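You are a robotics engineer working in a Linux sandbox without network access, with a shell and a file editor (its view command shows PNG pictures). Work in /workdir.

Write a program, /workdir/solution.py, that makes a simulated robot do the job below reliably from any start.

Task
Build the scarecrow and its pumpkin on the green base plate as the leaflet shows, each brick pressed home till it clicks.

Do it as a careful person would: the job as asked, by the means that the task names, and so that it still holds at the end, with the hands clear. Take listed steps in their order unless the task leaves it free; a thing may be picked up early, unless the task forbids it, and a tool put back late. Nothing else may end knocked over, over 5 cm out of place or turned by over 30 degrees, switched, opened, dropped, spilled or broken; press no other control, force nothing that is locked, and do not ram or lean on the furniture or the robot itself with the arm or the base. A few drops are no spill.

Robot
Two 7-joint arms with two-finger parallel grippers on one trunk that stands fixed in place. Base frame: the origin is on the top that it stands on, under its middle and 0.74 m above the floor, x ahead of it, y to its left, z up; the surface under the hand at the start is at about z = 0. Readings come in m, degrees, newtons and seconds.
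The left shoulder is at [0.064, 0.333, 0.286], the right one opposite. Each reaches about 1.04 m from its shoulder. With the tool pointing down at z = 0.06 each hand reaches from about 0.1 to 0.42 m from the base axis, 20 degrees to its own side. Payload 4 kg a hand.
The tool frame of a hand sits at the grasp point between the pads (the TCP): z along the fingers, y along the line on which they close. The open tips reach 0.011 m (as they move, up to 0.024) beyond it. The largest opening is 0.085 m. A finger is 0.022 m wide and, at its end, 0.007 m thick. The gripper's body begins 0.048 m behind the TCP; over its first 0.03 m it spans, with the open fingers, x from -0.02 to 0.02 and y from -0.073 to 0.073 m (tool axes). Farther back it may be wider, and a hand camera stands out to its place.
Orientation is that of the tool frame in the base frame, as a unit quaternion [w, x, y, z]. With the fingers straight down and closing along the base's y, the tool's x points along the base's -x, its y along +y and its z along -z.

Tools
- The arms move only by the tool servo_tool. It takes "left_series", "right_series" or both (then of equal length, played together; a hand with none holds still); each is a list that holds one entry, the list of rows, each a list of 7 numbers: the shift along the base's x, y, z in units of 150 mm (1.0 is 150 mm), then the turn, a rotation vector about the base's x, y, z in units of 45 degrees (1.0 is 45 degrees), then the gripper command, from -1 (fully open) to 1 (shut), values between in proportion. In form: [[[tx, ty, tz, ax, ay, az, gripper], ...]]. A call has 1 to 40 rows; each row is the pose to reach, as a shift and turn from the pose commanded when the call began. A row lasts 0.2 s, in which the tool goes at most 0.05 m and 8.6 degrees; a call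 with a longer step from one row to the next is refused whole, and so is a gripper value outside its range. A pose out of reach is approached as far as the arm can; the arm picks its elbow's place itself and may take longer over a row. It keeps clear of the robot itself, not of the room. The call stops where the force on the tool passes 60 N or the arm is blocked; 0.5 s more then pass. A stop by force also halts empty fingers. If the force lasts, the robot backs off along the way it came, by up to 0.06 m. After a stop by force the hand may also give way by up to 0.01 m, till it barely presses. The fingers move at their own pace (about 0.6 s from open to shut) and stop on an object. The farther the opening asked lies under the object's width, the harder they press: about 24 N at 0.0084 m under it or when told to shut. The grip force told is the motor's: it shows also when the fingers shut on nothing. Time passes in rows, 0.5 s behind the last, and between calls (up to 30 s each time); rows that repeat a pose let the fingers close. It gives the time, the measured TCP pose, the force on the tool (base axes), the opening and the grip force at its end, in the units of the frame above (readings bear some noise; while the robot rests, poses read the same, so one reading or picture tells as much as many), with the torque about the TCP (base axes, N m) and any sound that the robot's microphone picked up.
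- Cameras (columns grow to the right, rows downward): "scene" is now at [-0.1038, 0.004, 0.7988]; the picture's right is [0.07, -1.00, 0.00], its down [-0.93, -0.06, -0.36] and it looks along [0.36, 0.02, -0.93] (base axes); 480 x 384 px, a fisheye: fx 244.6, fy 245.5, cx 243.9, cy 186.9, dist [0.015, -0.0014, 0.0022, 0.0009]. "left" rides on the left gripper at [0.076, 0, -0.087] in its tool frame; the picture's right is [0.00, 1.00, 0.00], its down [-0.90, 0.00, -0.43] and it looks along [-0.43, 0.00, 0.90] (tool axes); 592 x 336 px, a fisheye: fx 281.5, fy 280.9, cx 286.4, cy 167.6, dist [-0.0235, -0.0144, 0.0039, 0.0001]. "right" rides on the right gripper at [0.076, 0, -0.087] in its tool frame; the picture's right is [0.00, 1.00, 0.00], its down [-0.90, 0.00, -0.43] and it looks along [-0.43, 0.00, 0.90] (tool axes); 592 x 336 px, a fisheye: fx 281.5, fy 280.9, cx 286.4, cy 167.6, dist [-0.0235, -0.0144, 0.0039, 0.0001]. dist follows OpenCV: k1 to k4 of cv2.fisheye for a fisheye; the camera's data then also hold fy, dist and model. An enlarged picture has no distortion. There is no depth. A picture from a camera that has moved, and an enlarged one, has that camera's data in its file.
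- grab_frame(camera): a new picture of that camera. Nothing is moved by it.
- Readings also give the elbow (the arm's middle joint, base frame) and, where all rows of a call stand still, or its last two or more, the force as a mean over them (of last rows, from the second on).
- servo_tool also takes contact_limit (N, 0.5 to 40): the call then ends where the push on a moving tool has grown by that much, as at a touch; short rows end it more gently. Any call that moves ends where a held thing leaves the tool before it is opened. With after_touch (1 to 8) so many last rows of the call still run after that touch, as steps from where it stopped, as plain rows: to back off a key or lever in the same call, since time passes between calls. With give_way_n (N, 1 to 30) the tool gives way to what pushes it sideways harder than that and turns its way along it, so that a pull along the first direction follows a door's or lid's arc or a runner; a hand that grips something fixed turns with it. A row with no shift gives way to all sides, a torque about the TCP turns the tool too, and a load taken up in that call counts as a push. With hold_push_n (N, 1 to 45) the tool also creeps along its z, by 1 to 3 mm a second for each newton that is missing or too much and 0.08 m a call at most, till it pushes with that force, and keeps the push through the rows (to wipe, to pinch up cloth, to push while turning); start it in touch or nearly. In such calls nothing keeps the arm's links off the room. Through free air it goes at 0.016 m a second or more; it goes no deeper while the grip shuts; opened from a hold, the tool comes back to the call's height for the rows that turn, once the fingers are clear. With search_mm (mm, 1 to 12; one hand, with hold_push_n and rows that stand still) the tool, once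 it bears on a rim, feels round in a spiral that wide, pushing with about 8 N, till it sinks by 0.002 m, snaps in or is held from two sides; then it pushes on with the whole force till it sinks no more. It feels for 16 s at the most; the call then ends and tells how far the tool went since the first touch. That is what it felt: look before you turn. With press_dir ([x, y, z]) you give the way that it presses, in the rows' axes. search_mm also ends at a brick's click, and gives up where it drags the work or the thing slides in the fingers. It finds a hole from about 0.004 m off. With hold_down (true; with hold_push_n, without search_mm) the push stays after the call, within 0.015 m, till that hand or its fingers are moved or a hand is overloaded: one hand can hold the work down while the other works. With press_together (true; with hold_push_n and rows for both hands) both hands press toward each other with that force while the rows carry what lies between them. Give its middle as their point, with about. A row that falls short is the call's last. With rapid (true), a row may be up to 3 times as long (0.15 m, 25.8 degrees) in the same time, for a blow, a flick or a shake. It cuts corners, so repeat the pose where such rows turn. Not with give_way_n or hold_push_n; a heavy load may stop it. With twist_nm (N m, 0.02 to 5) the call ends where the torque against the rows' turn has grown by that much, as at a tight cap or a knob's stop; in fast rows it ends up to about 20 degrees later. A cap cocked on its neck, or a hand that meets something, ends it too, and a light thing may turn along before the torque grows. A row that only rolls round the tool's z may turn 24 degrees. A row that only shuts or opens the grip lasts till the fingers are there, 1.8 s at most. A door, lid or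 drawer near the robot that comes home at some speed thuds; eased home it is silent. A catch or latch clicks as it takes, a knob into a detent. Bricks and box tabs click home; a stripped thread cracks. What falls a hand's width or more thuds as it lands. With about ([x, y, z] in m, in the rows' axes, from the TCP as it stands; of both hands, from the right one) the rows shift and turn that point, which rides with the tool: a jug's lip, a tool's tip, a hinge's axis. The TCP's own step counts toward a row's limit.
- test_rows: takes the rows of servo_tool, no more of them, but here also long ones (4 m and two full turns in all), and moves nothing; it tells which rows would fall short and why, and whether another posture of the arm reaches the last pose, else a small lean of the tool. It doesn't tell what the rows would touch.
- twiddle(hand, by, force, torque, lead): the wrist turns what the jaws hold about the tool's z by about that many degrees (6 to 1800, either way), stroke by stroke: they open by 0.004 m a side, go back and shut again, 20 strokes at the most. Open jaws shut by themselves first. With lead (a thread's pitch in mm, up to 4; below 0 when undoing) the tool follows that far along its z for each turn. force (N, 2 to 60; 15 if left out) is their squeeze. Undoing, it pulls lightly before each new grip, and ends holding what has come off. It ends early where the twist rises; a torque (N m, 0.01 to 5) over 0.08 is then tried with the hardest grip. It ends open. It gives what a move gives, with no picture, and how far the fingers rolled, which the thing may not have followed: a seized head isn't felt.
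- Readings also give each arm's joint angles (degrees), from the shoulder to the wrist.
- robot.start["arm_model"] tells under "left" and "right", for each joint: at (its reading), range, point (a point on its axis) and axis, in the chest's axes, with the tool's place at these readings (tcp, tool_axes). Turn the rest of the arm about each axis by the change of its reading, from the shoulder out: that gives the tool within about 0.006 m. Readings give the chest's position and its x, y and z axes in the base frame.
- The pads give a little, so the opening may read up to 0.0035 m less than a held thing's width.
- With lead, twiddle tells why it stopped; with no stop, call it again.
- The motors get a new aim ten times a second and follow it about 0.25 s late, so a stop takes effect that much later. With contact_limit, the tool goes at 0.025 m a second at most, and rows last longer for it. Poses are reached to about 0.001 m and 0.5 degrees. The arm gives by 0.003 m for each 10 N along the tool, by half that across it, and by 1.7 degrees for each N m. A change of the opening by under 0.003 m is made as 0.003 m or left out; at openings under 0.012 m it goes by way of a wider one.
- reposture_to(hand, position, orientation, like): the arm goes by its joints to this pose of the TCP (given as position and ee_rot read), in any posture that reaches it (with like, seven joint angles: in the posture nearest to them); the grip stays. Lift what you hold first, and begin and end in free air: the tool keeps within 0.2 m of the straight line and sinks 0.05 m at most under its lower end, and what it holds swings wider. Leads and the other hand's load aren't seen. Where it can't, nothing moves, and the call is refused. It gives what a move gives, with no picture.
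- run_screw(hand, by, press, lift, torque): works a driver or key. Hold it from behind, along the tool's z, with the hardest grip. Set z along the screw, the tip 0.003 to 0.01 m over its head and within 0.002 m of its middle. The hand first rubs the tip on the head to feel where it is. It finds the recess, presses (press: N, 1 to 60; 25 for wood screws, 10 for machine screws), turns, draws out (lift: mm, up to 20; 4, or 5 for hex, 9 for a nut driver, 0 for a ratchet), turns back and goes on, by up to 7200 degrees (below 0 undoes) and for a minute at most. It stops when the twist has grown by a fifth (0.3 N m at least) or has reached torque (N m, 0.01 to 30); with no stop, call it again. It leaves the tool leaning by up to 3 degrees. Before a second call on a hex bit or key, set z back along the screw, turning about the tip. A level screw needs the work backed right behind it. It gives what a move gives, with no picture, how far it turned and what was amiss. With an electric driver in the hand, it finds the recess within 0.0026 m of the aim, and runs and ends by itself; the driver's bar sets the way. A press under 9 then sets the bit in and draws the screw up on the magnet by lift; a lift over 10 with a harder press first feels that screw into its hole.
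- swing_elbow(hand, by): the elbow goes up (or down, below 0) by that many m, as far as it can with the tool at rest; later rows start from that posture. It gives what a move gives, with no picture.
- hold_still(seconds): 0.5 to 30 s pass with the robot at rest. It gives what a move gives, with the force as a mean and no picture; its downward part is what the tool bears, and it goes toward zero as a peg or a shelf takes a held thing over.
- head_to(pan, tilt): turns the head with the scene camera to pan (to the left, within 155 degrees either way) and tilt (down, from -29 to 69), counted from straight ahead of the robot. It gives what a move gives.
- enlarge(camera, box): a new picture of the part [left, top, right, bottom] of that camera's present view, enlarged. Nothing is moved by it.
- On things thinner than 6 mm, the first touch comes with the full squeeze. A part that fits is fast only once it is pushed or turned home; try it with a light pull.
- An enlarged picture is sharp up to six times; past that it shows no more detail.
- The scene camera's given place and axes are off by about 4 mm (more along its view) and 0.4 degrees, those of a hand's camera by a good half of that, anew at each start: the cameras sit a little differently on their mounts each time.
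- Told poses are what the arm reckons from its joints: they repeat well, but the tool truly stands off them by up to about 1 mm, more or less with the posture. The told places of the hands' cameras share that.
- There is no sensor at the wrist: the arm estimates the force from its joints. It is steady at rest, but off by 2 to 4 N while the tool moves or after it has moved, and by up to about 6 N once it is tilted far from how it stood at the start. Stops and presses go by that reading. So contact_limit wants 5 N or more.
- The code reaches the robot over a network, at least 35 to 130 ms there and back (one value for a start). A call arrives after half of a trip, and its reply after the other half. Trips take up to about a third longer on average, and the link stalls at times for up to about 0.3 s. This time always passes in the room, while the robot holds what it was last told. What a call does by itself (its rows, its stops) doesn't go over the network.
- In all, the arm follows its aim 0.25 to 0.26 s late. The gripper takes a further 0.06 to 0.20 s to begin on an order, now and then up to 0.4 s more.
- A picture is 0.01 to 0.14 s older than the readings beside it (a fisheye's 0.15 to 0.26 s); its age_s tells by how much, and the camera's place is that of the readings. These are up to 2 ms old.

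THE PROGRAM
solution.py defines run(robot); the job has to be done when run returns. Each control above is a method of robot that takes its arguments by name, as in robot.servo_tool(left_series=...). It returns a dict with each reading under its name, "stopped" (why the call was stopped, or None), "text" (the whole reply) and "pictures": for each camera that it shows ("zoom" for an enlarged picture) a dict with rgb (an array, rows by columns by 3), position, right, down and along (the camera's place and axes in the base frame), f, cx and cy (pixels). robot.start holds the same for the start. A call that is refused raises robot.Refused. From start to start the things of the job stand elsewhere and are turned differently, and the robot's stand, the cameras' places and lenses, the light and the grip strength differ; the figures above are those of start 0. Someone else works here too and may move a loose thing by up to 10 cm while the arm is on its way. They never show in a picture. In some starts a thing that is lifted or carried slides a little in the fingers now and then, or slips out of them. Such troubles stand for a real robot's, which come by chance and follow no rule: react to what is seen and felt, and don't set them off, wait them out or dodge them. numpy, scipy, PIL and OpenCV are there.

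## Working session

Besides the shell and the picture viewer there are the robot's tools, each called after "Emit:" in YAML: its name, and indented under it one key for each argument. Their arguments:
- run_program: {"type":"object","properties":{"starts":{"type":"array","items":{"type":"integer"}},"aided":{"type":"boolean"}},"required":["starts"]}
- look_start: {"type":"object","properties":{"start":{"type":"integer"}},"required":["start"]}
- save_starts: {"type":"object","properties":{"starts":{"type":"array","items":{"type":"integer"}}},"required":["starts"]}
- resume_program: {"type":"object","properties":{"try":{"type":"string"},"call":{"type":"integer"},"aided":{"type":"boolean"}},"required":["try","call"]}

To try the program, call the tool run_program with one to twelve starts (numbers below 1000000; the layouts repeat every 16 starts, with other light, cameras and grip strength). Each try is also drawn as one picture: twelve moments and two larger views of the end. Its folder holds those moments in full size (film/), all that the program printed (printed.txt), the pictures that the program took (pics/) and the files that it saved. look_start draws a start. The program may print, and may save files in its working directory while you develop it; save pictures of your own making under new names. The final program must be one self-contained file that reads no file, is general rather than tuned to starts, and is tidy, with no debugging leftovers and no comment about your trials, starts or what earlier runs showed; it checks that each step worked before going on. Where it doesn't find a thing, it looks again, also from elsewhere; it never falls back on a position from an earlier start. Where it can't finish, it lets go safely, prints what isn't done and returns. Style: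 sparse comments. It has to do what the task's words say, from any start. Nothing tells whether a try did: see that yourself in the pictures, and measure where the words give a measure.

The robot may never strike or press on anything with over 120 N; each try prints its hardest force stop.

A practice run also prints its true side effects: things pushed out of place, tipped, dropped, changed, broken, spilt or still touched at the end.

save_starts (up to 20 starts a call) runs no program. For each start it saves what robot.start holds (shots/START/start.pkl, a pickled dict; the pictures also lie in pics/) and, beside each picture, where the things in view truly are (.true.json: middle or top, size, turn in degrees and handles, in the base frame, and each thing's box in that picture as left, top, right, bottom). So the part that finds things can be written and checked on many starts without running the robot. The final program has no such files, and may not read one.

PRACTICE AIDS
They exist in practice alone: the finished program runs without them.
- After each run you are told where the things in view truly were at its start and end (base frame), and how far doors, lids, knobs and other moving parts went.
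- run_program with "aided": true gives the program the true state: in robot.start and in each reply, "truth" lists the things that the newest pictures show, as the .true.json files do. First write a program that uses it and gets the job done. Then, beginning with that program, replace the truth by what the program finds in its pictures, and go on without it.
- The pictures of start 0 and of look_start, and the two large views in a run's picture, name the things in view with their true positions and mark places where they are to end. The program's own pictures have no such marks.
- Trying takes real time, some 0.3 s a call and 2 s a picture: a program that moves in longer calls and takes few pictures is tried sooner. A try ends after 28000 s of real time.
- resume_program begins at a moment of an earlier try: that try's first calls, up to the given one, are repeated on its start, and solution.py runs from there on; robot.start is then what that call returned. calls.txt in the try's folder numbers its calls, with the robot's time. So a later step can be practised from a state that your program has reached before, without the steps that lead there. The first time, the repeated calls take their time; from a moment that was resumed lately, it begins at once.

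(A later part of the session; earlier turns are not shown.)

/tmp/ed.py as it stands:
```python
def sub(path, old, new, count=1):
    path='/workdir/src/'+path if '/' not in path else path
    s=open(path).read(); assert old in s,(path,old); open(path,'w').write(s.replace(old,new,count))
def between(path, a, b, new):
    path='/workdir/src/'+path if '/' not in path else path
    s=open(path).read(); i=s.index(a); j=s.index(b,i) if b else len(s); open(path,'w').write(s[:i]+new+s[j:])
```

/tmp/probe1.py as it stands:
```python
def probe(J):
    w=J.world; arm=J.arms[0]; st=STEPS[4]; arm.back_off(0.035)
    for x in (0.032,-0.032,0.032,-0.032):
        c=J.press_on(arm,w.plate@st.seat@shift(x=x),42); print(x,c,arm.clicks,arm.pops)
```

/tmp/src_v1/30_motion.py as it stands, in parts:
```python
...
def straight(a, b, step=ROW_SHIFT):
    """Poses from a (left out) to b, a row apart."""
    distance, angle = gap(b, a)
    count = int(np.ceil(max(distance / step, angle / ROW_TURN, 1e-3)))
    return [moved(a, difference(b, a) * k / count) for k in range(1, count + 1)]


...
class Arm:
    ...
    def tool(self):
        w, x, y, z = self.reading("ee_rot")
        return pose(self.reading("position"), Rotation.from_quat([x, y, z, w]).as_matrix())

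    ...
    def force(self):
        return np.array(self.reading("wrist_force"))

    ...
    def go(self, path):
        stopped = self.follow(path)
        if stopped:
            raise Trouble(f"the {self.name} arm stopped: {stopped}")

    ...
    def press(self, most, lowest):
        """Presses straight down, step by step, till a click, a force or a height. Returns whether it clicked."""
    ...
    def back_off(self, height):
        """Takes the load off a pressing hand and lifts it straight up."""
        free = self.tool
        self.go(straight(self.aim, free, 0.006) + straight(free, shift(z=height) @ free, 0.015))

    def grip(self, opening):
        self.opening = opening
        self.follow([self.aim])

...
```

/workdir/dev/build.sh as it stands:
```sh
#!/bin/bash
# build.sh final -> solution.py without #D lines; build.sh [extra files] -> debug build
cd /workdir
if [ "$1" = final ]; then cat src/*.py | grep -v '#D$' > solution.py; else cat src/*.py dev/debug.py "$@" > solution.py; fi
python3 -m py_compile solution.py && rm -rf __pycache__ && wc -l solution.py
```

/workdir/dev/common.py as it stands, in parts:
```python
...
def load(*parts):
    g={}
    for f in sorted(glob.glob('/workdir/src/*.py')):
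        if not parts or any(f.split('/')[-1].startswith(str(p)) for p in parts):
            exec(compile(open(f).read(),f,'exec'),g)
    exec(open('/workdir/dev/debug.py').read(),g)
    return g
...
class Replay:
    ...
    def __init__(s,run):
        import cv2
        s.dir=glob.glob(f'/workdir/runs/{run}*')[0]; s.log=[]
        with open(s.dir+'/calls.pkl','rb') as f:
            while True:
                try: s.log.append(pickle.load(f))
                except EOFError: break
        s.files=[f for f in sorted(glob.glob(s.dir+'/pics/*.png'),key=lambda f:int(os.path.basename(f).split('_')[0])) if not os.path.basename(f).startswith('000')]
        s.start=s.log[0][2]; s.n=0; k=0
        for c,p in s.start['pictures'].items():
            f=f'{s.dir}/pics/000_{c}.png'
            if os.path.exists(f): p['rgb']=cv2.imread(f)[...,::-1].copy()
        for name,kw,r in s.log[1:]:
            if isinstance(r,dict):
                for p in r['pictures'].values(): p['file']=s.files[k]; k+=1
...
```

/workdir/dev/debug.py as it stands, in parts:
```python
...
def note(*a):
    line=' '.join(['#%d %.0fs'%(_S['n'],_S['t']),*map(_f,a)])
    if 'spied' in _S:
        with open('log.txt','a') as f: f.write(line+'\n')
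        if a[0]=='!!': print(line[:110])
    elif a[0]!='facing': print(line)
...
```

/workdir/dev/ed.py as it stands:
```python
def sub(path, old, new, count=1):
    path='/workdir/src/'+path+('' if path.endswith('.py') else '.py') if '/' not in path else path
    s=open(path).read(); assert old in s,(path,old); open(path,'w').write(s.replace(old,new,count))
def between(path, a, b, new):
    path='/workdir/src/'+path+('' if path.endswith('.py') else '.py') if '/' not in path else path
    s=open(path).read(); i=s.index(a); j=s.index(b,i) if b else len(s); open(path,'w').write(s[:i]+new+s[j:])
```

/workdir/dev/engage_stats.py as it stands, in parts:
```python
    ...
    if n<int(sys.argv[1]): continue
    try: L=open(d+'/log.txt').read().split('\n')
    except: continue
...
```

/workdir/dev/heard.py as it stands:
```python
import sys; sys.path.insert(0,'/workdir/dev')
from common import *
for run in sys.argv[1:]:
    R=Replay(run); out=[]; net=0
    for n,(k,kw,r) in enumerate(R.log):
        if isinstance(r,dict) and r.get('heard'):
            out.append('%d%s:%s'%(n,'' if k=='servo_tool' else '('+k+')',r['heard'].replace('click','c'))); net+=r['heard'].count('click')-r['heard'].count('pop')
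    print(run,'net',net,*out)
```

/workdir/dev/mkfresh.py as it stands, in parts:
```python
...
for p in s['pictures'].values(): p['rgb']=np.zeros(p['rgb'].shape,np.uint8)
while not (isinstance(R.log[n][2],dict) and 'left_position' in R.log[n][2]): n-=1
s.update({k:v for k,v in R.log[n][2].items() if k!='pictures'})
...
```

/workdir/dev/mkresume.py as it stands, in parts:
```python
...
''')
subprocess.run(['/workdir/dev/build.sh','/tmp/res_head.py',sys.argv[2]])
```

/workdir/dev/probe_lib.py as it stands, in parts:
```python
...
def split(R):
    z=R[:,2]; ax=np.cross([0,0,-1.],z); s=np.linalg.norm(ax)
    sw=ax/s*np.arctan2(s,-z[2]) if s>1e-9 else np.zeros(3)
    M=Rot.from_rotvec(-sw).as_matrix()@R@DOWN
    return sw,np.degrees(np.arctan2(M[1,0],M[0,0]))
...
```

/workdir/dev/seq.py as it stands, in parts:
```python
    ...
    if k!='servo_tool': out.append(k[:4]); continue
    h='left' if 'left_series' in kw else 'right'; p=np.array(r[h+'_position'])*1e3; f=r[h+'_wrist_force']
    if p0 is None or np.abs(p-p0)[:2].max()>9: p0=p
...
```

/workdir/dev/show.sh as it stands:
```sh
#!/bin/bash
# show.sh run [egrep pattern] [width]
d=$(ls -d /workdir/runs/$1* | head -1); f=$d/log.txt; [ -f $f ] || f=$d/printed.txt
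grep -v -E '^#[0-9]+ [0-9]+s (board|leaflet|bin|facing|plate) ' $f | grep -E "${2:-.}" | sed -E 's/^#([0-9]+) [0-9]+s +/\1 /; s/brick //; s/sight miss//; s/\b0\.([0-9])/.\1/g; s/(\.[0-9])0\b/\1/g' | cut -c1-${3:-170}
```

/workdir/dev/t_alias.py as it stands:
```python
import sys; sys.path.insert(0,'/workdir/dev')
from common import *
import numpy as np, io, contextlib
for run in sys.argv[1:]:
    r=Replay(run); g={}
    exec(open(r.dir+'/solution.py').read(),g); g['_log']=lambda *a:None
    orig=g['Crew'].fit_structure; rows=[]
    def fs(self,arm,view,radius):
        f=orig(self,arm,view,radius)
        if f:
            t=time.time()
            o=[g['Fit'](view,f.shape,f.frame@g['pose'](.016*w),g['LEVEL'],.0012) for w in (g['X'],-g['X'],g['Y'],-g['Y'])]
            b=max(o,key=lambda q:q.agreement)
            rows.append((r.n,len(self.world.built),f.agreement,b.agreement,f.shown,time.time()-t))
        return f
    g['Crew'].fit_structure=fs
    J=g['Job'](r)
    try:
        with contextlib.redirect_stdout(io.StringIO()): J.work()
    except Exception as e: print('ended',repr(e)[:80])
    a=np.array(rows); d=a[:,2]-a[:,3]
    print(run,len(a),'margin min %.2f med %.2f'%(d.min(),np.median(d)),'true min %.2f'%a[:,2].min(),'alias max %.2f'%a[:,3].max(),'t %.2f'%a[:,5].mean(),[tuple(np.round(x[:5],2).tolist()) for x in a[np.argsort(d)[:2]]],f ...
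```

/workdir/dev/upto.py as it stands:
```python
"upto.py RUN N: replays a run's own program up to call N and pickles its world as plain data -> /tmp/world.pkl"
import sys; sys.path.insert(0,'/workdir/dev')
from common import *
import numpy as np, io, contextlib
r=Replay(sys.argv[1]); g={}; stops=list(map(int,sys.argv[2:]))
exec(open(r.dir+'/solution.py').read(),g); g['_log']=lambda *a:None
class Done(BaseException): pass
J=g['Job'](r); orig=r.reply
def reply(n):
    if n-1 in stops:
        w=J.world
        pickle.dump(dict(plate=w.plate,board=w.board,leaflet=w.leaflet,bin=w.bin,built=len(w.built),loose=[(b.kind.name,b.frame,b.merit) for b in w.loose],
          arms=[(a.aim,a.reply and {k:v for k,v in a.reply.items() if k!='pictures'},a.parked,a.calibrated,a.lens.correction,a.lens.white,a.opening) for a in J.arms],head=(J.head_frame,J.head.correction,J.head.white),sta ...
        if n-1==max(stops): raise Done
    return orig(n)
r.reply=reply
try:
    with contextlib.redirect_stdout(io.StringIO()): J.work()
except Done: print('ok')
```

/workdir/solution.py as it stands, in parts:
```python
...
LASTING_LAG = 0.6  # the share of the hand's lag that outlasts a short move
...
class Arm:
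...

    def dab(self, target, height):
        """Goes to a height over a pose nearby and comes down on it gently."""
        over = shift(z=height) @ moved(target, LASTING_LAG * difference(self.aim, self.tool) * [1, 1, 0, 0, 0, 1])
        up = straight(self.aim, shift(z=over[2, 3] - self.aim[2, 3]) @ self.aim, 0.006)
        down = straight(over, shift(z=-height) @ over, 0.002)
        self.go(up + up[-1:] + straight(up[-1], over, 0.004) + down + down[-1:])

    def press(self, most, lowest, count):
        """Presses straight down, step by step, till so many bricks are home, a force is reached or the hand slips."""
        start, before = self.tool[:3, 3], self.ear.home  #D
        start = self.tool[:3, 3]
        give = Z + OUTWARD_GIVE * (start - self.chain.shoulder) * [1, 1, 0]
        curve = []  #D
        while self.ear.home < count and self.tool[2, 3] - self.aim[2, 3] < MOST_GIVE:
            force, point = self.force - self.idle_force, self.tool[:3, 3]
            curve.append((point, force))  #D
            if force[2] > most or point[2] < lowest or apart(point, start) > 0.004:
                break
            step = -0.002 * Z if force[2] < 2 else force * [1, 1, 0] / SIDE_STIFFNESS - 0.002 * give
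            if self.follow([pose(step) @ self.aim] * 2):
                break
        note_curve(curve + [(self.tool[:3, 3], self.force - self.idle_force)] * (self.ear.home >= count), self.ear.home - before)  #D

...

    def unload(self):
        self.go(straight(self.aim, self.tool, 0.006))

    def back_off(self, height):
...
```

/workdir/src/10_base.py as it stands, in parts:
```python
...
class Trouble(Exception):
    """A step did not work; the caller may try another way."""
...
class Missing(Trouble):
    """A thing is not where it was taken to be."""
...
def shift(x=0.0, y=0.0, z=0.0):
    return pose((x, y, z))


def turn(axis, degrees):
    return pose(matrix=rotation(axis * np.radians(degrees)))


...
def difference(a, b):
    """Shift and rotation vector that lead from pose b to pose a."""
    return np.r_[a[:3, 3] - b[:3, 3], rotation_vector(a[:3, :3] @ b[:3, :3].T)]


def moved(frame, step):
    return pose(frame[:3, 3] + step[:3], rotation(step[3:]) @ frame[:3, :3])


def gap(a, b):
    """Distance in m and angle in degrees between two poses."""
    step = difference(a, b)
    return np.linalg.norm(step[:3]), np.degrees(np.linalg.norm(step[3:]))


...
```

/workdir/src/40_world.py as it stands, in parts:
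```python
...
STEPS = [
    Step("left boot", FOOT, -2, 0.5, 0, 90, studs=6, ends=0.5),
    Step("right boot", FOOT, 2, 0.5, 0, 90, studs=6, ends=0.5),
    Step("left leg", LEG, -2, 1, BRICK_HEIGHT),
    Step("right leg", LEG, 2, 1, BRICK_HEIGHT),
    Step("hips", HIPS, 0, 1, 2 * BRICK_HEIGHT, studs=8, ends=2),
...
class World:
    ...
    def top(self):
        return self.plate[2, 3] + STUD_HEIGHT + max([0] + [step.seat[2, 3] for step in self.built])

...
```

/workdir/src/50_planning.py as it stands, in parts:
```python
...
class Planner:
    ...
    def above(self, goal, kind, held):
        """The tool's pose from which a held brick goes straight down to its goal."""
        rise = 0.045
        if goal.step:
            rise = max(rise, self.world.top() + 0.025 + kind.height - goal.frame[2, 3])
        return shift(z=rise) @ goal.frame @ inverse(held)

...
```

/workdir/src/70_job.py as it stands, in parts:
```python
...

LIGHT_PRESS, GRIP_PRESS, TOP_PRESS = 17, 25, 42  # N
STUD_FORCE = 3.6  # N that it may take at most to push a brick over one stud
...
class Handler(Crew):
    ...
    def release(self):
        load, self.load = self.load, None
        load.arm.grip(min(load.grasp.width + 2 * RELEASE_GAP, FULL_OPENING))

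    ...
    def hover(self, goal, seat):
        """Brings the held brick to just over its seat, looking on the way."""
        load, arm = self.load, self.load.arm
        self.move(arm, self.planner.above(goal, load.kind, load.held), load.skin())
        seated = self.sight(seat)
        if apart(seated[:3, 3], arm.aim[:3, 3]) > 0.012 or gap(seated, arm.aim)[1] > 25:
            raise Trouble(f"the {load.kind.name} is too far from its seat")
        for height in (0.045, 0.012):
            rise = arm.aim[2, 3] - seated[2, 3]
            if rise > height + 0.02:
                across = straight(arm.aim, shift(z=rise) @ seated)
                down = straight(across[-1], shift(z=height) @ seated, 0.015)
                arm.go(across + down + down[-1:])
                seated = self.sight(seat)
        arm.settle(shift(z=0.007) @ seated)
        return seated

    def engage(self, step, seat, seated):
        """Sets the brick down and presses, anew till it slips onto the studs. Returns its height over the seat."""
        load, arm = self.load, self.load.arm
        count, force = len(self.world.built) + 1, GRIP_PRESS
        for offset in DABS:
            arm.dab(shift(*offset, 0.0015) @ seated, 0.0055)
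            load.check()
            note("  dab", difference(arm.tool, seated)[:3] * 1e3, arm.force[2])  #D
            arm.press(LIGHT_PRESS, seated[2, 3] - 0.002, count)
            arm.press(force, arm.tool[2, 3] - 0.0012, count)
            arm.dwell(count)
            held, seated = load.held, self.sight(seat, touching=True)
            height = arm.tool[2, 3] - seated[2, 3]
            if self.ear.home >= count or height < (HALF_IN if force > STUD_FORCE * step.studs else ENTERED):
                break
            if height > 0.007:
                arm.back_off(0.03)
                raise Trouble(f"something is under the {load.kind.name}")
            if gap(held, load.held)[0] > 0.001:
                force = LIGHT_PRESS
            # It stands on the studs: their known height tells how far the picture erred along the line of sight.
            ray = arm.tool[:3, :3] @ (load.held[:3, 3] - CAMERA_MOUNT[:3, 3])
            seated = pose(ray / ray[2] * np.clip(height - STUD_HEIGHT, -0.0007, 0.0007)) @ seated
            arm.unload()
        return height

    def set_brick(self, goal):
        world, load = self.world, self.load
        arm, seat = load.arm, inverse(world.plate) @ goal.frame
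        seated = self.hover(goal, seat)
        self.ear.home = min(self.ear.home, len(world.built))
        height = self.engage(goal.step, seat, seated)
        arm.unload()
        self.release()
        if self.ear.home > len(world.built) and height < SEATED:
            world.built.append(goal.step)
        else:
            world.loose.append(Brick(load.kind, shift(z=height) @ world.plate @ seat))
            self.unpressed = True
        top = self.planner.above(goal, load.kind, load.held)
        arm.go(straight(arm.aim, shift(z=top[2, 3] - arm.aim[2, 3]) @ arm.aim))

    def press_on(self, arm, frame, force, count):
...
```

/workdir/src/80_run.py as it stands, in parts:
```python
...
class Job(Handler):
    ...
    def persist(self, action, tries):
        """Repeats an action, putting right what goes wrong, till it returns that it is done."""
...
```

```bash
cd /workdir && cat > /tmp/e.py <<'E'
import sys; sys.path.insert(0,'/workdir/dev')
from ed import *
between('30_motion','    def dab(self','    def press(self','''    def dab(self, target, height):
        """Comes down gently on a pose nearby from a height, anew if the hand is held up beside it."""
        for _ in range(3):
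            over = shift(z=height) @ moved(target, LASTING_LAG * difference(self.aim, self.tool) * [1, 1, 0, 0, 0, 1])
            up = straight(self.aim, shift(z=over[2, 3] - self.aim[2, 3]) @ self.aim, 0.006)
            down = straight(over, shift(z=-height) @ over, 0.002)
            self.go(up + up[-1:] + straight(up[-1], over, 0.004) + down + down[-1:])
            miss = difference(self.tool, target)
            if np.hypot(*miss[:2]) < 0.0006 or miss[2] < 0.002:
                return
            note("  again", miss[:3] * 1e3)  #D

''')
sub('70_job','''            raise Trouble(f"the {load.kind.name} is too far from its seat")''','''            raise Missing(f"the {load.kind.name} is too far from its seat")''')
E
python3 /tmp/e.py; cat > /tmp/probe.py <<'E'
def probe(J):
    w=J.world; true=w.plate.copy(); J.head_is_lost=False; J.ear.home=len(w.built)
    def err(): return np.round(np.array(gap(w.plate,true))*[1e3,1],1)
    w.plate=shift(-.05,.085)@true@turn(Z,65)
    J.persist(functools.partial(J.build,STEPS[6]),20); print('arms built',STEPS[6] in w.built,err())
    J.persist(lambda:True,2); true=w.plate.copy()
    w.plate=shift(.07,.07)@true@turn(Z,10)
    J.persist(functools.partial(J.build,STEPS[7]),20); print('hand built',STEPS[7] in w.built,err())
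    J.persist(lambda:True,2); true=w.plate.copy()
    w.plate=true@shift(.017,0)
    J.persist(functools.partial(J.build,STEPS[8]),20); print('hand built',STEPS[8] in w.built,err())
E
python3 dev/mkresume.py 244 /tmp/probe.py
```

```text
2440 solution.py
```

Emit:
resume_program:
  try: "035_start111"
  call: 244

```text
start 111: the program ran to its end; ended at 586 s after 146 calls; force stops 0; side effects: none; picture: runs/038_start111/film.png
truly, at the start (base frame, m): green base plate middle [0.332, -0.232, 0.014], turned 122.0 degrees; brown two-by-three brick middle [0.126, -0.459, 0.012], turned 112.0 degrees; brown two-by-three brick middle [0.244, -0.374, 0.021], turned 91.0 degrees; blue two-by-two brick middle [0.443, 0.11, 0.012], turned 47.0 degrees; blue two-by-two brick middle [0.455, -0.02, 0.012], turned -84.0 degrees; blue two-by-six brick middle [0.358, 0.082, 0.021], turned -46.0 degrees; red two-by-four brick middle [0.426, -0.44, 0.021], turned -112.0 degrees; red two-by-eight brick middle [0.31, -0.048, 0.021], turned 90.0 degrees; yellow two-by-two brick middle [0.32, -0.348, 0.021], turned 43.0 degrees; yellow two-by-two brick middle [0.224, 0.128, 0.012], turned 158.0 degrees; orange round brick middle [0.147, -0.081, 0.012], turned -134.0 degrees; black two-by-four building plate middle [0.309, -0.419, 0.014], turned -131.0 degrees; black two-by-two brick middle [0.223, -0.499, 0.021], turned -87.0 degrees; orange round brick middle [0.238, -0.003, 0.021], turned 141.0 degrees; brick play board middle [0.325, -0.23, 0.005], turned -90.0 degrees; scarecrow leaflet middle [0.61, -0.214, 0.133], turned -88.0 degrees
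truly, at the end (base frame, m): green base plate middle [0.332, -0.231, 0.014], turned 123.0 degrees; brown two-by-three brick middle [0.307, -0.209, 0.027], turned -147.0 degrees; blue two-by-six brick middle [0.318, -0.24, 0.066], turned -57.0 degrees; red two-by-eight brick middle [0.318, -0.24, 0.104], turned 123.0 degrees; yellow two-by-two brick middle [0.292, -0.199, 0.123], turned 33.0 degrees; yellow two-by-two brick middle [0.344, -0.28, 0.124], turned 123.0 degrees; orange round brick middle [0.147, -0.081, 0.012], turned -134.0 degrees; black two-by-four building plate middle [0.309, -0.419, 0.014], turned -131.0 degrees; orange round brick middle [0.238, -0.003, 0.021], turned 141.0 degrees
#15 413s !! the red 2x8 brick is too far from its seat
arms built True [0.4 0. ]
#61 484s !! the plate is not where it was
hand built True [0.6 0.1]
#105 544s !! the yellow 2x2 brick is too far from its seat
hand built True [0.3 0.3]
```

```bash
cd /workdir && dev/show.sh 038_start111 '!!|green|stud off|structure|again|dab|>' 150
```

```text
0 plan right red 2x8 [310 -47 19] -> arms cost .25 tilt .0 w 47
6 plan right red 2x8 [310 -46 19] -> arms cost .25 tilt .15 w 47
15 one stud off .45 .79
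15 structure 7 .77 .82 .72
15 !! the red 2x8 is too far from its seat
18 green [332 -230 11] .57
26 dab [.03 .32 3.92] 5.7
49 green [333 -230 20] .65
49 green [334 -231 18] .65
49 plan right yellow 2x2 [225 130 9.6] -> left hand cost .47 tilt .0 w 47
53 plan right yellow 2x2 [224 130 10] -> left hand cost .09 tilt .58 w 47
61 structure 7 .38 .05 .43
61 !! the plate is not where it was
64 green [331 -229 13] .66
71 dab [.01 -.06 3.32] 3.8
93 green [334 -230 19] .64
93 green [334 -231 19] .65
93 plan right yellow 2x2 [326 -352 19] -> right hand cost .74 tilt .0 w 47
97 plan right yellow 2x2 [321 -348 19] -> right hand cost .44 tilt .48 w 47
105 structure 3 .81 .79 .48
105 !! the yellow 2x2 is too far from its seat
108 green [333 -229 11] .76
115 dab [.31 .23 3.81] 5.5
123 again [.64 .06 2.4]
124 dab [.04 .16 3.1] 2.2
146 green [333 -231 20] .65
146 green [334 -232 19] .64
```

```bash
cd /workdir && dev/show.sh 038_start111 'sight|press|dwell|felt|dab|plan' 170 | tail -32; python3 dev/heard.py 038_start111
```

```text
0 plan right red 2x8 [310 -47 19] -> arms cost .25 tilt .0 w 47
6 plan right red 2x8 [310 -46 19] -> arms cost .25 tilt .15 w 47
15  [23 -83 45 .3 .5 65] slid [.6 .3] n1 sup [.85 .84] plate [99 65] [.77 .82]
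22  [.7 -1.0 45 .1 .1 .1] slid [.1 .1] n1 sup [.86 .86] plate [.7 .1] [.95 .94]
24  [-.4 -.4 11 .1 .1 .2] slid [.0 .1] n1 sup [.81 .88] plate [.4 .1] [.93 .95]
26 dab [.03 .32 3.92] 5.7
29 press .0:6 .3:12 .5:17 1.4:22 | side [-1.7 -.7] moved [-.1 -.2] 
30 press .0:22 2.3:20 | side [2.9 .7] moved [-.3 -.1] CLICK
31  [.4 -.2 .2 .6 .1 .0] slid [.1 .1] n1 sup [.85 .89] plate [.3 .1] [.94 .95]
49 plan right yellow 2x2 [225 130 9.6] -> left hand cost .47 tilt .0 w 47
53 plan right yellow 2x2 [224 130 10] -> left hand cost .09 tilt .58 w 47
67  [.7 1.2 44 -.0 -.0 .6] slid [.3 .2] n1 sup [.87 .6] plate [1.1 .7] [.73 .83]
69  [-.4 .3 12 .3 .1 -.1] slid [.1 .4] n1 sup [.81 .72] plate [.5 .1] [.69 .83]
71 dab [.01 -.06 3.32] 3.8
74 press .0:6 .3:11 1.8:11 3.1:13 | side [.7 .6] moved [-.2 .0] CLICK
75  [-.2 -.1 -.1 -.1 -1.1 .1] slid [.1 .6] n1 sup [.84 .56] plate [.8 .1] [.7 .8]
93 plan right yellow 2x2 [326 -352 19] -> right hand cost .74 tilt .0 w 47
97 plan right yellow 2x2 [321 -348 19] -> right hand cost .44 tilt .48 w 47
105  [17 .7 48 -.0 -.4 .3] slid [.5 .6] n1 sup [.91 .74] plate [17 .2] [.81 .79]
111  [.1 1.3 48 -.5 -.1 .4] slid [.1 .1] n1 sup [.91 .73] plate [.8 .0] [.72 .77]
113  [.0 .6 12 -.3 -.2 .3] slid [.1 .1] n1 sup [.92 .7] plate [.5 .0] [.72 .73]
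115 dab [.31 .23 3.81] 5.5
117 press .0:7 .1:12 .1:18 | side [-1.1 .3] moved [.2 -.1] 
119 press .0:18 .1:20 .2:27 | side [.1 .9] moved [.1 .4] 
120 dwell 
121  [-.4 -1.4 3.8 -.0 .2 -.1] slid [.1 .5] n1 sup [.9 .75] plate [.6 .3] [.71 .8]
124 dab [.04 .16 3.1] 2.2
127 press .0:4 .3:9 1.9:10 3.2:11 | side [1.3 -1.2] moved [.1 .0] CLICK
128  [.1 .1 -.2 -.2 .0 -.0] slid [.2 .3] n1 sup [.92 .64] plate [.7 .1] [.8 .83]
038_start111 net 3 30:c 74:c 127:c
```

```bash
cd /workdir && cat > /tmp/s.py <<'E'
import sys; sys.path.insert(0,'/workdir/dev')
from common import *
import numpy as np
np.set_printoptions(precision=1,suppress=True,linewidth=200)
for d in sorted(glob.glob('/workdir/runs/0[23]*')):
    if int(d.split('/')[-1][:3])<24 or not os.path.exists(d+'/calls.pkl'): continue
    L=[]
    with open(d+'/calls.pkl','rb') as f:
        while True:
            try: L.append(pickle.load(f))
            except EOFError: break
    txt=open(d+'/log.txt').read().split('\n') if os.path.exists(d+'/log.txt') else []
    for n,(k,kw,r) in enumerate(L):
        if isinstance(r,dict) and 'pop' in (r.get('heard') or ''):
            pl=[l for l in txt if ' plan ' in l and int(l.split()[0][1:])<n][-1:]
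            print(d.split('/')[-1],n,r['heard'],'|',re.sub(r'.*->','',pl[0]) if pl else '')
            for m in range(n-3,n+1):
                k,kw,r=L[m]
                if k=='servo_tool':
                    h='left' if 'left_series' in kw else 'right'; s=np.array(kw[h+'_series'][0])
                    print('    ',m,len(s),'d',s[-1,:3]*150,'g%.2f'%s[-1,6],'z%.1f'%(r[h+'_position'][2]*1e3),'F',np.array(r[h+'_wrist_force']),'T',np.array(r[h+'_wrist_torque'])*10,'w%.1f'%(r[h+'_width']*1e3),r.get('heard') or '')
E
python3 /tmp/s.py
```

```text
027_start43 809 click, pop |  pumpkin cost 1.28 tilt 25.17 w 47
     806 2 d [-0.1  0.2 -2. ] g1.00 z47.4 F [-0.6  0.1 26.4] T [ 2.4  3.8 -0.6] w32.0 
     807 2 d [-0.2  0.9 -2. ] g1.00 z47.3 F [-0.9 -0.8 28.8] T [ 1.7  3.4 -0.8] w32.0 
     809 4 d [ 2.  -7.  20.4] g1.00 z47.3 F [ 0.  -0.1  3.1] T [ 0.7  2.2 -1.9] w32.0 click, pop
034_start16 677 click, pop |  hat cost 1.80 tilt 37.31 w 47
     674 2 d [ 0.  0. -2.] g1.00 z187.9 F [-0.3  1.6  0.7] T [-1.  -0.5 -1.6] w0.0 
     675 2 d [ 0.  0. -2.] g1.00 z185.8 F [1.2 1.3 0.5] T [ 0.1  1.  -0.9] w0.0 
     676 2 d [ 0.  0. -2.] g1.00 z184.8 F [-0.5  1.4  1.2] T [-1.5 -1.7 -0.3] w0.0 
     677 2 d [ 0.  0. -2.] g1.00 z184.6 F [-0.9  2.1  3.7] T [-2.3 -1.3 -0.5] w0.0 click, pop
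035_start105 511 pop |  pumpkin cost 1.26 tilt 24.46 w 47
     508 2 d [ 0.4 -0.6 -2. ] g1.00 z48.7 F [ 1.6  0.2 18.1] T [-1.8 -0.6 -0.3] w31.7 click
     510 1 d [0.7 0.8 5.9] g1.00 z48.8 F [0.6 0.6 0.1] T [-1.6  0.2  0.2] w31.7 
     511 1 d [0. 0. 0.] g0.07 z48.7 F [ 0.8  0.1 -1.1] T [-1.8 -0.8  0.3] w40.1 pop
035_start110 356 pop |  right hand cost 1.47 tilt 24.90 w 47
     353 2 d [-0.6  0.8 -2. ] g1.00 z141.8 F [ 2.6 -2.8  7.1] T [ 4.7  2.8 -2.9] w31.7 click
     355 1 d [ 2.4 -1.5  5. ] g1.00 z141.8 F [-0.9 -1.8 -1. ] T [ 2.7  3.4 -2.2] w31.7 
     356 1 d [0. 0. 0.] g0.07 z142.0 F [-0.1 -1.9 -1.4] T [ 3.5  1.1 -1. ] w39.5 pop
037_start111 42 pop |  [360 -129 28] cost 2.92 tilt 6.90 w 54
     39 7 d [-7.1 11.1  0.4] g-0.41 z119.3 F [-0.5 -0.9 -1. ] T [ 2.   0.3 -1.2] w60.3 
     42 3 d [ -4.7   2.7 -46.9] g-0.28 z72.1 F [-1.1 -0.5 -1.6] T [ 2.3 -1.9 -0.6] w54.3 pop
```

```bash
cd /workdir && export OMP_NUM_THREADS=1 OPENBLAS_NUM_THREADS=1 && grep -E '^(50[7-9]|51[01]) ' runs/035_start105/calls.txt | tr '\n' ';'; grep -E '^35[2-6] ' runs/035_start110/calls.txt | tr '\n' ';'; (python3 dev/upto.py 035_start105 509 & python3 dev/upto.py 035_start110 354; wait) && cat > /tmp/probe.py <<'E'
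def probe(J):
    arm=[a for a in J.arms if not a.parked][0]
    arm.go(straight(arm.aim,shift(z=-KEEP)@arm.tool,0.006)); print(arm.force,arm.tool[2,3],arm.reply.get('heard'))
    arm.grip(0.0395); print(arm.force,arm.tool[2,3],arm.reply.get('heard'))
    arm.go(straight(arm.aim,shift(z=.045)@arm.aim)); print(arm.force,arm.reply.get('heard'))
E
sed 's/KEEP/0.0015/' /tmp/probe.py > /tmp/probe1.py; python3 dev/mkresume.py 509 /tmp/probe1.py
```

```text
507 849.1 s servo_tool;508 850.0 s servo_tool;509 850.1 s enlarge;510 851.2 s servo_tool;511 852.2 s servo_tool;352 534.4 s servo_tool;353 535.3 s servo_tool;354 535.4 s enlarge;355 536.4 s servo_tool;356 537.8 s servo_tool;ok
ok
2434 solution.py
```

Emit:
resume_program:
  try: "035_start105"
  call: 509

```text
start 105: the program ran to its end; ended at 853 s after 3 calls; force stops 0; side effects: none; picture: runs/039_start105/film.png
truly, at the start (base frame, m): green base plate middle [0.348, -0.233, 0.014], turned -153.0 degrees; brown two-by-three brick middle [0.188, -0.426, 0.012], turned -109.0 degrees; brown two-by-three brick middle [0.091, -0.477, 0.012], turned 172.0 degrees; blue two-by-two brick middle [0.456, -0.055, 0.012], turned -166.0 degrees; blue two-by-two brick middle [0.369, -0.054, 0.021], turned 131.0 degrees; blue two-by-six brick middle [0.405, 0.113, 0.018], turned -28.0 degrees; red two-by-four brick middle [0.386, -0.537, 0.021], turned -119.0 degrees; red two-by-eight brick middle [0.31, -0.048, 0.021], turned 90.0 degrees; yellow two-by-two brick middle [0.379, -0.362, 0.021], turned 92.0 degrees; yellow two-by-two brick middle [0.102, -0.049, 0.012], turned -72.0 degrees; orange round brick middle [0.188, 0.111, 0.012], turned 164.0 degrees; black two-by-four building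 plate middle [0.291, -0.506, 0.014], turned -156.0 degrees; black two-by-two brick middle [0.207, -0.559, 0.012], turned -69.0 degrees; orange round brick middle [0.189, 0.033, 0.012], turned 86.0 degrees; scarecrow leaflet middle [0.545, -0.308, 0.133], turned -90.0 degrees; brick play board middle [0.325, -0.23, 0.005], turned -90.0 degrees
truly, at the end (base frame, m): green base plate middle [0.348, -0.233, 0.014], turned -154.0 degrees; brown two-by-three brick middle [0.38, -0.226, 0.027], turned -64.0 degrees; brown two-by-three brick middle [0.323, -0.255, 0.027], turned -64.0 degrees; blue two-by-two brick middle [0.326, -0.262, 0.046], turned -154.0 degrees; blue two-by-two brick middle [0.384, -0.234, 0.046], turned 116.0 degrees; blue two-by-six brick middle [0.355, -0.248, 0.066], turned 26.0 degrees; red two-by-four brick middle [0.355, -0.247, 0.085], turned -154.0 degrees; red two-by-eight brick middle [0.355, -0.247, 0.104], turned 26.0 degrees; yellow two-by-two brick middle [0.398, -0.226, 0.123], turned 116.0 degrees; yellow two-by-two brick middle [0.312, -0.269, 0.123], turned -64.0 degrees; orange round brick middle [0.334, -0.205, 0.027], turned 116.0 degrees; black two-by-four building plate middle [0.355, -0.247, 0.136], turned -154.0 degrees; black two-by-two brick middle [0.355, -0.247, 0.149], turned -64.0 degrees; orange round brick middle [0.355, -0.247, 0.123], turned 116.0 degrees; brick play board middle [0.325, -0.23, 0.005], turned -90.0 degrees; scarecrow leaflet middle [0.545, -0.308, 0.133], turned -90.0 degrees
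[0.7 0.  7. ] 0.0487 None
[0.7 0.1 0.6] 0.0487 None
[ 1.4  0.5 -0.9] None
```

```bash
cd /workdir && sed 's/KEEP/0.0/' /tmp/probe.py > /tmp/probe0.py; python3 dev/mkresume.py 354 /tmp/probe0.py
```

```text
2434 solution.py
```

Emit:
resume_program:
  try: "035_start110"
  call: 354

```text
start 110: the program ran to its end; ended at 539 s after 3 calls; force stops 0; side effects: none; picture: runs/040_start110/film.png
truly, at the start (base frame, m): green base plate middle [0.369, 0.129, 0.014], turned -8.0 degrees; brown two-by-three brick middle [0.187, -0.129, 0.012], turned 158.0 degrees; brown two-by-three brick middle [0.124, -0.009, 0.012], turned 53.0 degrees; blue two-by-two brick middle [0.361, 0.373, 0.021], turned -131.0 degrees; blue two-by-two brick middle [0.455, 0.504, 0.012], turned -5.0 degrees; blue two-by-six brick middle [0.387, 0.477, 0.021], turned 96.0 degrees; red two-by-four brick middle [0.435, -0.03, 0.02], turned 8.0 degrees; red two-by-eight brick middle [0.31, 0.352, 0.021], turned 90.0 degrees; yellow two-by-two brick middle [0.401, 0.242, 0.021], turned 123.0 degrees; yellow two-by-two brick middle [0.186, 0.407, 0.012], turned 80.0 degrees; orange round brick middle [0.217, 0.498, 0.016], turned 40.0 degrees; black two-by-four building plate middle [0.328, -0.151, 0.014], turned 31.0 degrees; black two-by-two brick middle [0.26, -0.036, 0.021], turned -170.0 degrees; orange round brick middle [0.207, 0.318, 0.016], turned 133.0 degrees; scarecrow leaflet middle [0.594, 0.04, 0.133], turned -88.0 degrees; brick play board middle [0.325, 0.17, 0.005], turned -90.0 degrees
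truly, at the end (base frame, m): green base plate middle [0.369, 0.128, 0.014], turned -8.0 degrees; brown two-by-three brick middle [0.339, 0.14, 0.027], turned 82.0 degrees; brown two-by-three brick middle [0.402, 0.131, 0.027], turned 82.0 degrees; blue two-by-two brick middle [0.403, 0.139, 0.046], turned -98.0 degrees; blue two-by-two brick middle [0.34, 0.148, 0.046], turned -8.0 degrees; blue two-by-six brick middle [0.372, 0.144, 0.066], turned 172.0 degrees; red two-by-four brick middle [0.372, 0.144, 0.085], turned -8.0 degrees; red two-by-eight brick middle [0.372, 0.144, 0.104], turned 172.0 degrees; yellow two-by-two brick middle [0.324, 0.15, 0.123], turned 82.0 degrees; yellow two-by-two brick middle [0.419, 0.137, 0.123], turned 82.0 degrees; orange round brick middle [0.217, 0.498, 0.016], turned 40.0 degrees; black two-by-four building plate middle [0.328, -0.151, 0.014], turned 31.0 degrees; black two-by-two brick middle [0.26, -0.036, 0.021], turned -170.0 degrees; orange round brick middle [0.207, 0.318, 0.016], turned 133.0 degrees; scarecrow leaflet middle [0.594, 0.04, 0.133], turned -88.0 degrees; brick play board middle [0.325, 0.17, 0.005], turned -90.0 degrees
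[ 0.5 -1.9 -1.8] 0.1419 None
[ 0.4 -2.1 -1.5] 0.1418 pop
[ 1.4 -1.1 -2.6] None
```

```bash
cd /workdir && python3 dev/mkresume.py 354 /tmp/probe1.py
```

```text
2434 solution.py
```

Emit:
resume_program:
  try: "035_start110"
  call: 354

```text
start 110: the program ran to its end; ended at 539 s after 3 calls; force stops 0; side effects: none; picture: runs/041_start110/film.png
truly, at the start (base frame, m): green base plate middle [0.369, 0.129, 0.014], turned -8.0 degrees; brown two-by-three brick middle [0.187, -0.129, 0.012], turned 158.0 degrees; brown two-by-three brick middle [0.124, -0.009, 0.012], turned 53.0 degrees; blue two-by-two brick middle [0.361, 0.373, 0.021], turned -131.0 degrees; blue two-by-two brick middle [0.455, 0.504, 0.012], turned -5.0 degrees; blue two-by-six brick middle [0.387, 0.477, 0.021], turned 96.0 degrees; red two-by-four brick middle [0.435, -0.03, 0.02], turned 8.0 degrees; red two-by-eight brick middle [0.31, 0.352, 0.021], turned 90.0 degrees; yellow two-by-two brick middle [0.401, 0.242, 0.021], turned 123.0 degrees; yellow two-by-two brick middle [0.186, 0.407, 0.012], turned 80.0 degrees; orange round brick middle [0.217, 0.498, 0.016], turned 40.0 degrees; black two-by-four building plate middle [0.328, -0.151, 0.014], turned 31.0 degrees; black two-by-two brick middle [0.26, -0.036, 0.021], turned -170.0 degrees; orange round brick middle [0.207, 0.318, 0.016], turned 133.0 degrees; scarecrow leaflet middle [0.594, 0.04, 0.133], turned -88.0 degrees; brick play board middle [0.325, 0.17, 0.005], turned -90.0 degrees
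truly, at the end (base frame, m): green base plate middle [0.369, 0.128, 0.014], turned -8.0 degrees; brown two-by-three brick middle [0.339, 0.14, 0.027], turned 82.0 degrees; brown two-by-three brick middle [0.402, 0.132, 0.027], turned 82.0 degrees; blue two-by-two brick middle [0.403, 0.14, 0.046], turned -98.0 degrees; blue two-by-six brick middle [0.371, 0.144, 0.066], turned 172.0 degrees; red two-by-eight brick middle [0.371, 0.144, 0.104], turned 172.0 degrees; yellow two-by-two brick middle [0.324, 0.15, 0.123], turned 82.0 degrees; yellow two-by-two brick middle [0.419, 0.137, 0.123], turned 82.0 degrees; orange round brick middle [0.217, 0.498, 0.016], turned 40.0 degrees; black two-by-four building plate middle [0.328, -0.151, 0.014], turned 31.0 degrees; black two-by-two brick middle [0.26, -0.036, 0.021], turned -170.0 degrees; orange round brick middle [0.207, 0.318, 0.016], turned 133.0 degrees; brick play board middle [0.325, 0.17, 0.005], turned -90.0 degrees; scarecrow leaflet middle [0.594, 0.04, 0.133], turned -88.0 degrees
[ 0.3 -1.7  0.2] 0.1419 None
[ 0.5 -2.3 -1.3] 0.1404 pop
[ 1.1 -1.2 -2.7] None
```

```bash
cd /workdir && cat > /tmp/probe2.py <<'E'
def probe(J):
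    arm=[a for a in J.arms if not a.parked][0]
    print(arm.force,arm.tool[2,3],arm.aim[2,3])
    arm.grip(0.0395); print(arm.force,arm.tool[2,3],arm.reply.get('heard'))
    arm.go(straight(arm.aim,shift(z=.045)@arm.aim)); print(arm.force,arm.reply.get('heard'))
E
python3 dev/mkresume.py 354 /tmp/probe2.py
```

```text
2434 solution.py
```

Emit:
resume_program:
  try: "035_start110"
  call: 354

```text
start 110: the program ran to its end; ended at 538 s after 2 calls; force stops 0; side effects: none; picture: runs/042_start110/film.png
truly, at the start (base frame, m): green base plate middle [0.369, 0.129, 0.014], turned -8.0 degrees; brown two-by-three brick middle [0.187, -0.129, 0.012], turned 158.0 degrees; brown two-by-three brick middle [0.124, -0.009, 0.012], turned 53.0 degrees; blue two-by-two brick middle [0.361, 0.373, 0.021], turned -131.0 degrees; blue two-by-two brick middle [0.455, 0.504, 0.012], turned -5.0 degrees; blue two-by-six brick middle [0.387, 0.477, 0.021], turned 96.0 degrees; red two-by-four brick middle [0.435, -0.03, 0.02], turned 8.0 degrees; red two-by-eight brick middle [0.31, 0.352, 0.021], turned 90.0 degrees; yellow two-by-two brick middle [0.401, 0.242, 0.021], turned 123.0 degrees; yellow two-by-two brick middle [0.186, 0.407, 0.012], turned 80.0 degrees; orange round brick middle [0.217, 0.498, 0.016], turned 40.0 degrees; black two-by-four building plate middle [0.328, -0.151, 0.014], turned 31.0 degrees; black two-by-two brick middle [0.26, -0.036, 0.021], turned -170.0 degrees; orange round brick middle [0.207, 0.318, 0.016], turned 133.0 degrees; scarecrow leaflet middle [0.594, 0.04, 0.133], turned -88.0 degrees; brick play board middle [0.325, 0.17, 0.005], turned -90.0 degrees
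truly, at the end (base frame, m): green base plate middle [0.369, 0.128, 0.014], turned -8.0 degrees; brown two-by-three brick middle [0.338, 0.14, 0.027], turned 82.0 degrees; brown two-by-three brick middle [0.402, 0.132, 0.027], turned 82.0 degrees; blue two-by-two brick middle [0.403, 0.14, 0.046], turned -98.0 degrees; blue two-by-six brick middle [0.371, 0.144, 0.066], turned 172.0 degrees; red two-by-eight brick middle [0.371, 0.144, 0.104], turned 172.0 degrees; yellow two-by-two brick middle [0.324, 0.15, 0.123], turned 82.0 degrees; yellow two-by-two brick middle [0.419, 0.138, 0.123], turned 82.0 degrees; orange round brick middle [0.217, 0.498, 0.016], turned 40.0 degrees; black two-by-four building plate middle [0.328, -0.151, 0.014], turned 31.0 degrees; black two-by-two brick middle [0.26, -0.036, 0.021], turned -170.0 degrees; orange round brick middle [0.207, 0.318, 0.016], turned 133.0 degrees; brick play board middle [0.325, 0.17, 0.005], turned -90.0 degrees; scarecrow leaflet middle [0.594, 0.04, 0.133], turned -88.0 degrees
[ 2.6 -2.8  7.1] 0.1418 0.13679999999999998
[ 0.4 -2.1 -2.1] 0.1419 None
[ 1.2 -2.1 -2.6] None
```

```bash
cd /workdir && cat > /tmp/s.py <<'E'
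import pickle,sys
for d in sys.argv[1:]:
    L=[]
    with open(f'/workdir/runs/{d}/calls.pkl','rb') as f:
        while True:
            try: L.append(pickle.load(f))
            except EOFError: break
    for k,kw,r in L[1:]:
        h='left' if 'left_series' in kw else 'right'
        print(d,[round(x*150,1) for x in kw[h+'_series'][0][-1][:3]],r[h+'_position'],r['time'],[l for l in r['text'].split('\n') if l.strip() and not l.startswith(('time','left_','right_','chest','head'))])
E
python3 /tmp/s.py 042_start110 041_start110 039_start105
```

```text
042_start110 [0.0, 0.0, 0.0] [0.4275, 0.1371, 0.1419] 537.2 ["left joints allow a turn about the tool's z of: [250.0, -210.0]"]
042_start110 [0.0, 0.0, 45.0] [0.4258, 0.1387, 0.1825] 538.2 ["left joints allow a turn about the tool's z of: [250.0, -210.0]"]
041_start110 [2.4, -1.5, 3.5] [0.4275, 0.1372, 0.1419] 536.1 ["left joints allow a turn about the tool's z of: [250.0, -210.0]"]
041_start110 [0.0, 0.0, 0.0] [0.4279, 0.1369, 0.1404] 537.6 ["left joints allow a turn about the tool's z of: [250.0, -210.0]", 'heard: pop']
041_start110 [0.0, 0.0, 45.0] [0.4271, 0.1372, 0.1858] 538.5 ["left joints allow a turn about the tool's z of: [250.0, -210.0]"]
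039_start105 [0.7, 0.8, 4.4] [0.3299, -0.1966, 0.0487] 851.0 ["right joints allow a turn about the tool's z of: [320.0, -170.0]"]
039_start105 [0.0, 0.0, 0.0] [0.3298, -0.1966, 0.0487] 852.4 ["right joints allow a turn about the tool's z of: [320.0, -170.0]"]
039_start105 [0.0, 0.0, 45.0] [0.3294, -0.197, 0.0927] 853.4 ["right joints allow a turn about the tool's z of: [330.0, -180.0]"]
```

```bash
cd /workdir && cat > /tmp/e.py <<'E'
import sys; sys.path.insert(0,'/workdir/dev')
from ed import *
sub('30_motion','''    def unload(self):
        self.go(straight(self.aim, self.tool, 0.006))
''','''    def unload(self, keep=0.0):
        """Eases a press down to a force."""
        share = min(1.0, keep / max((self.force - self.idle_force)[2], 1.0))
        self.go(straight(self.aim, moved(self.tool, share * difference(self.aim, self.tool)), 0.006))
''')
sub('70_job','''        arm.unload()
        self.release()
''','''        arm.unload(keep=PARTING_PRESS)
        self.release()
''')
sub('70_job','''        top = self.planner.above(goal, load.kind, load.held)
        arm.go(straight(arm.aim, shift(z=top[2, 3] - arm.aim[2, 3]) @ arm.aim))
''','''        arm.back_off(self.planner.above(goal, load.kind, load.held)[2, 3] - arm.tool[2, 3])
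''')
sub('70_job','LIGHT_PRESS, GRIP_PRESS, TOP_PRESS = 17, 25, 42  # N','PARTING_PRESS, LIGHT_PRESS, GRIP_PRESS, TOP_PRESS = 7, 17, 25, 42  # N')
E
python3 /tmp/e.py && dev/build.sh
```

```text
2414 solution.py
```

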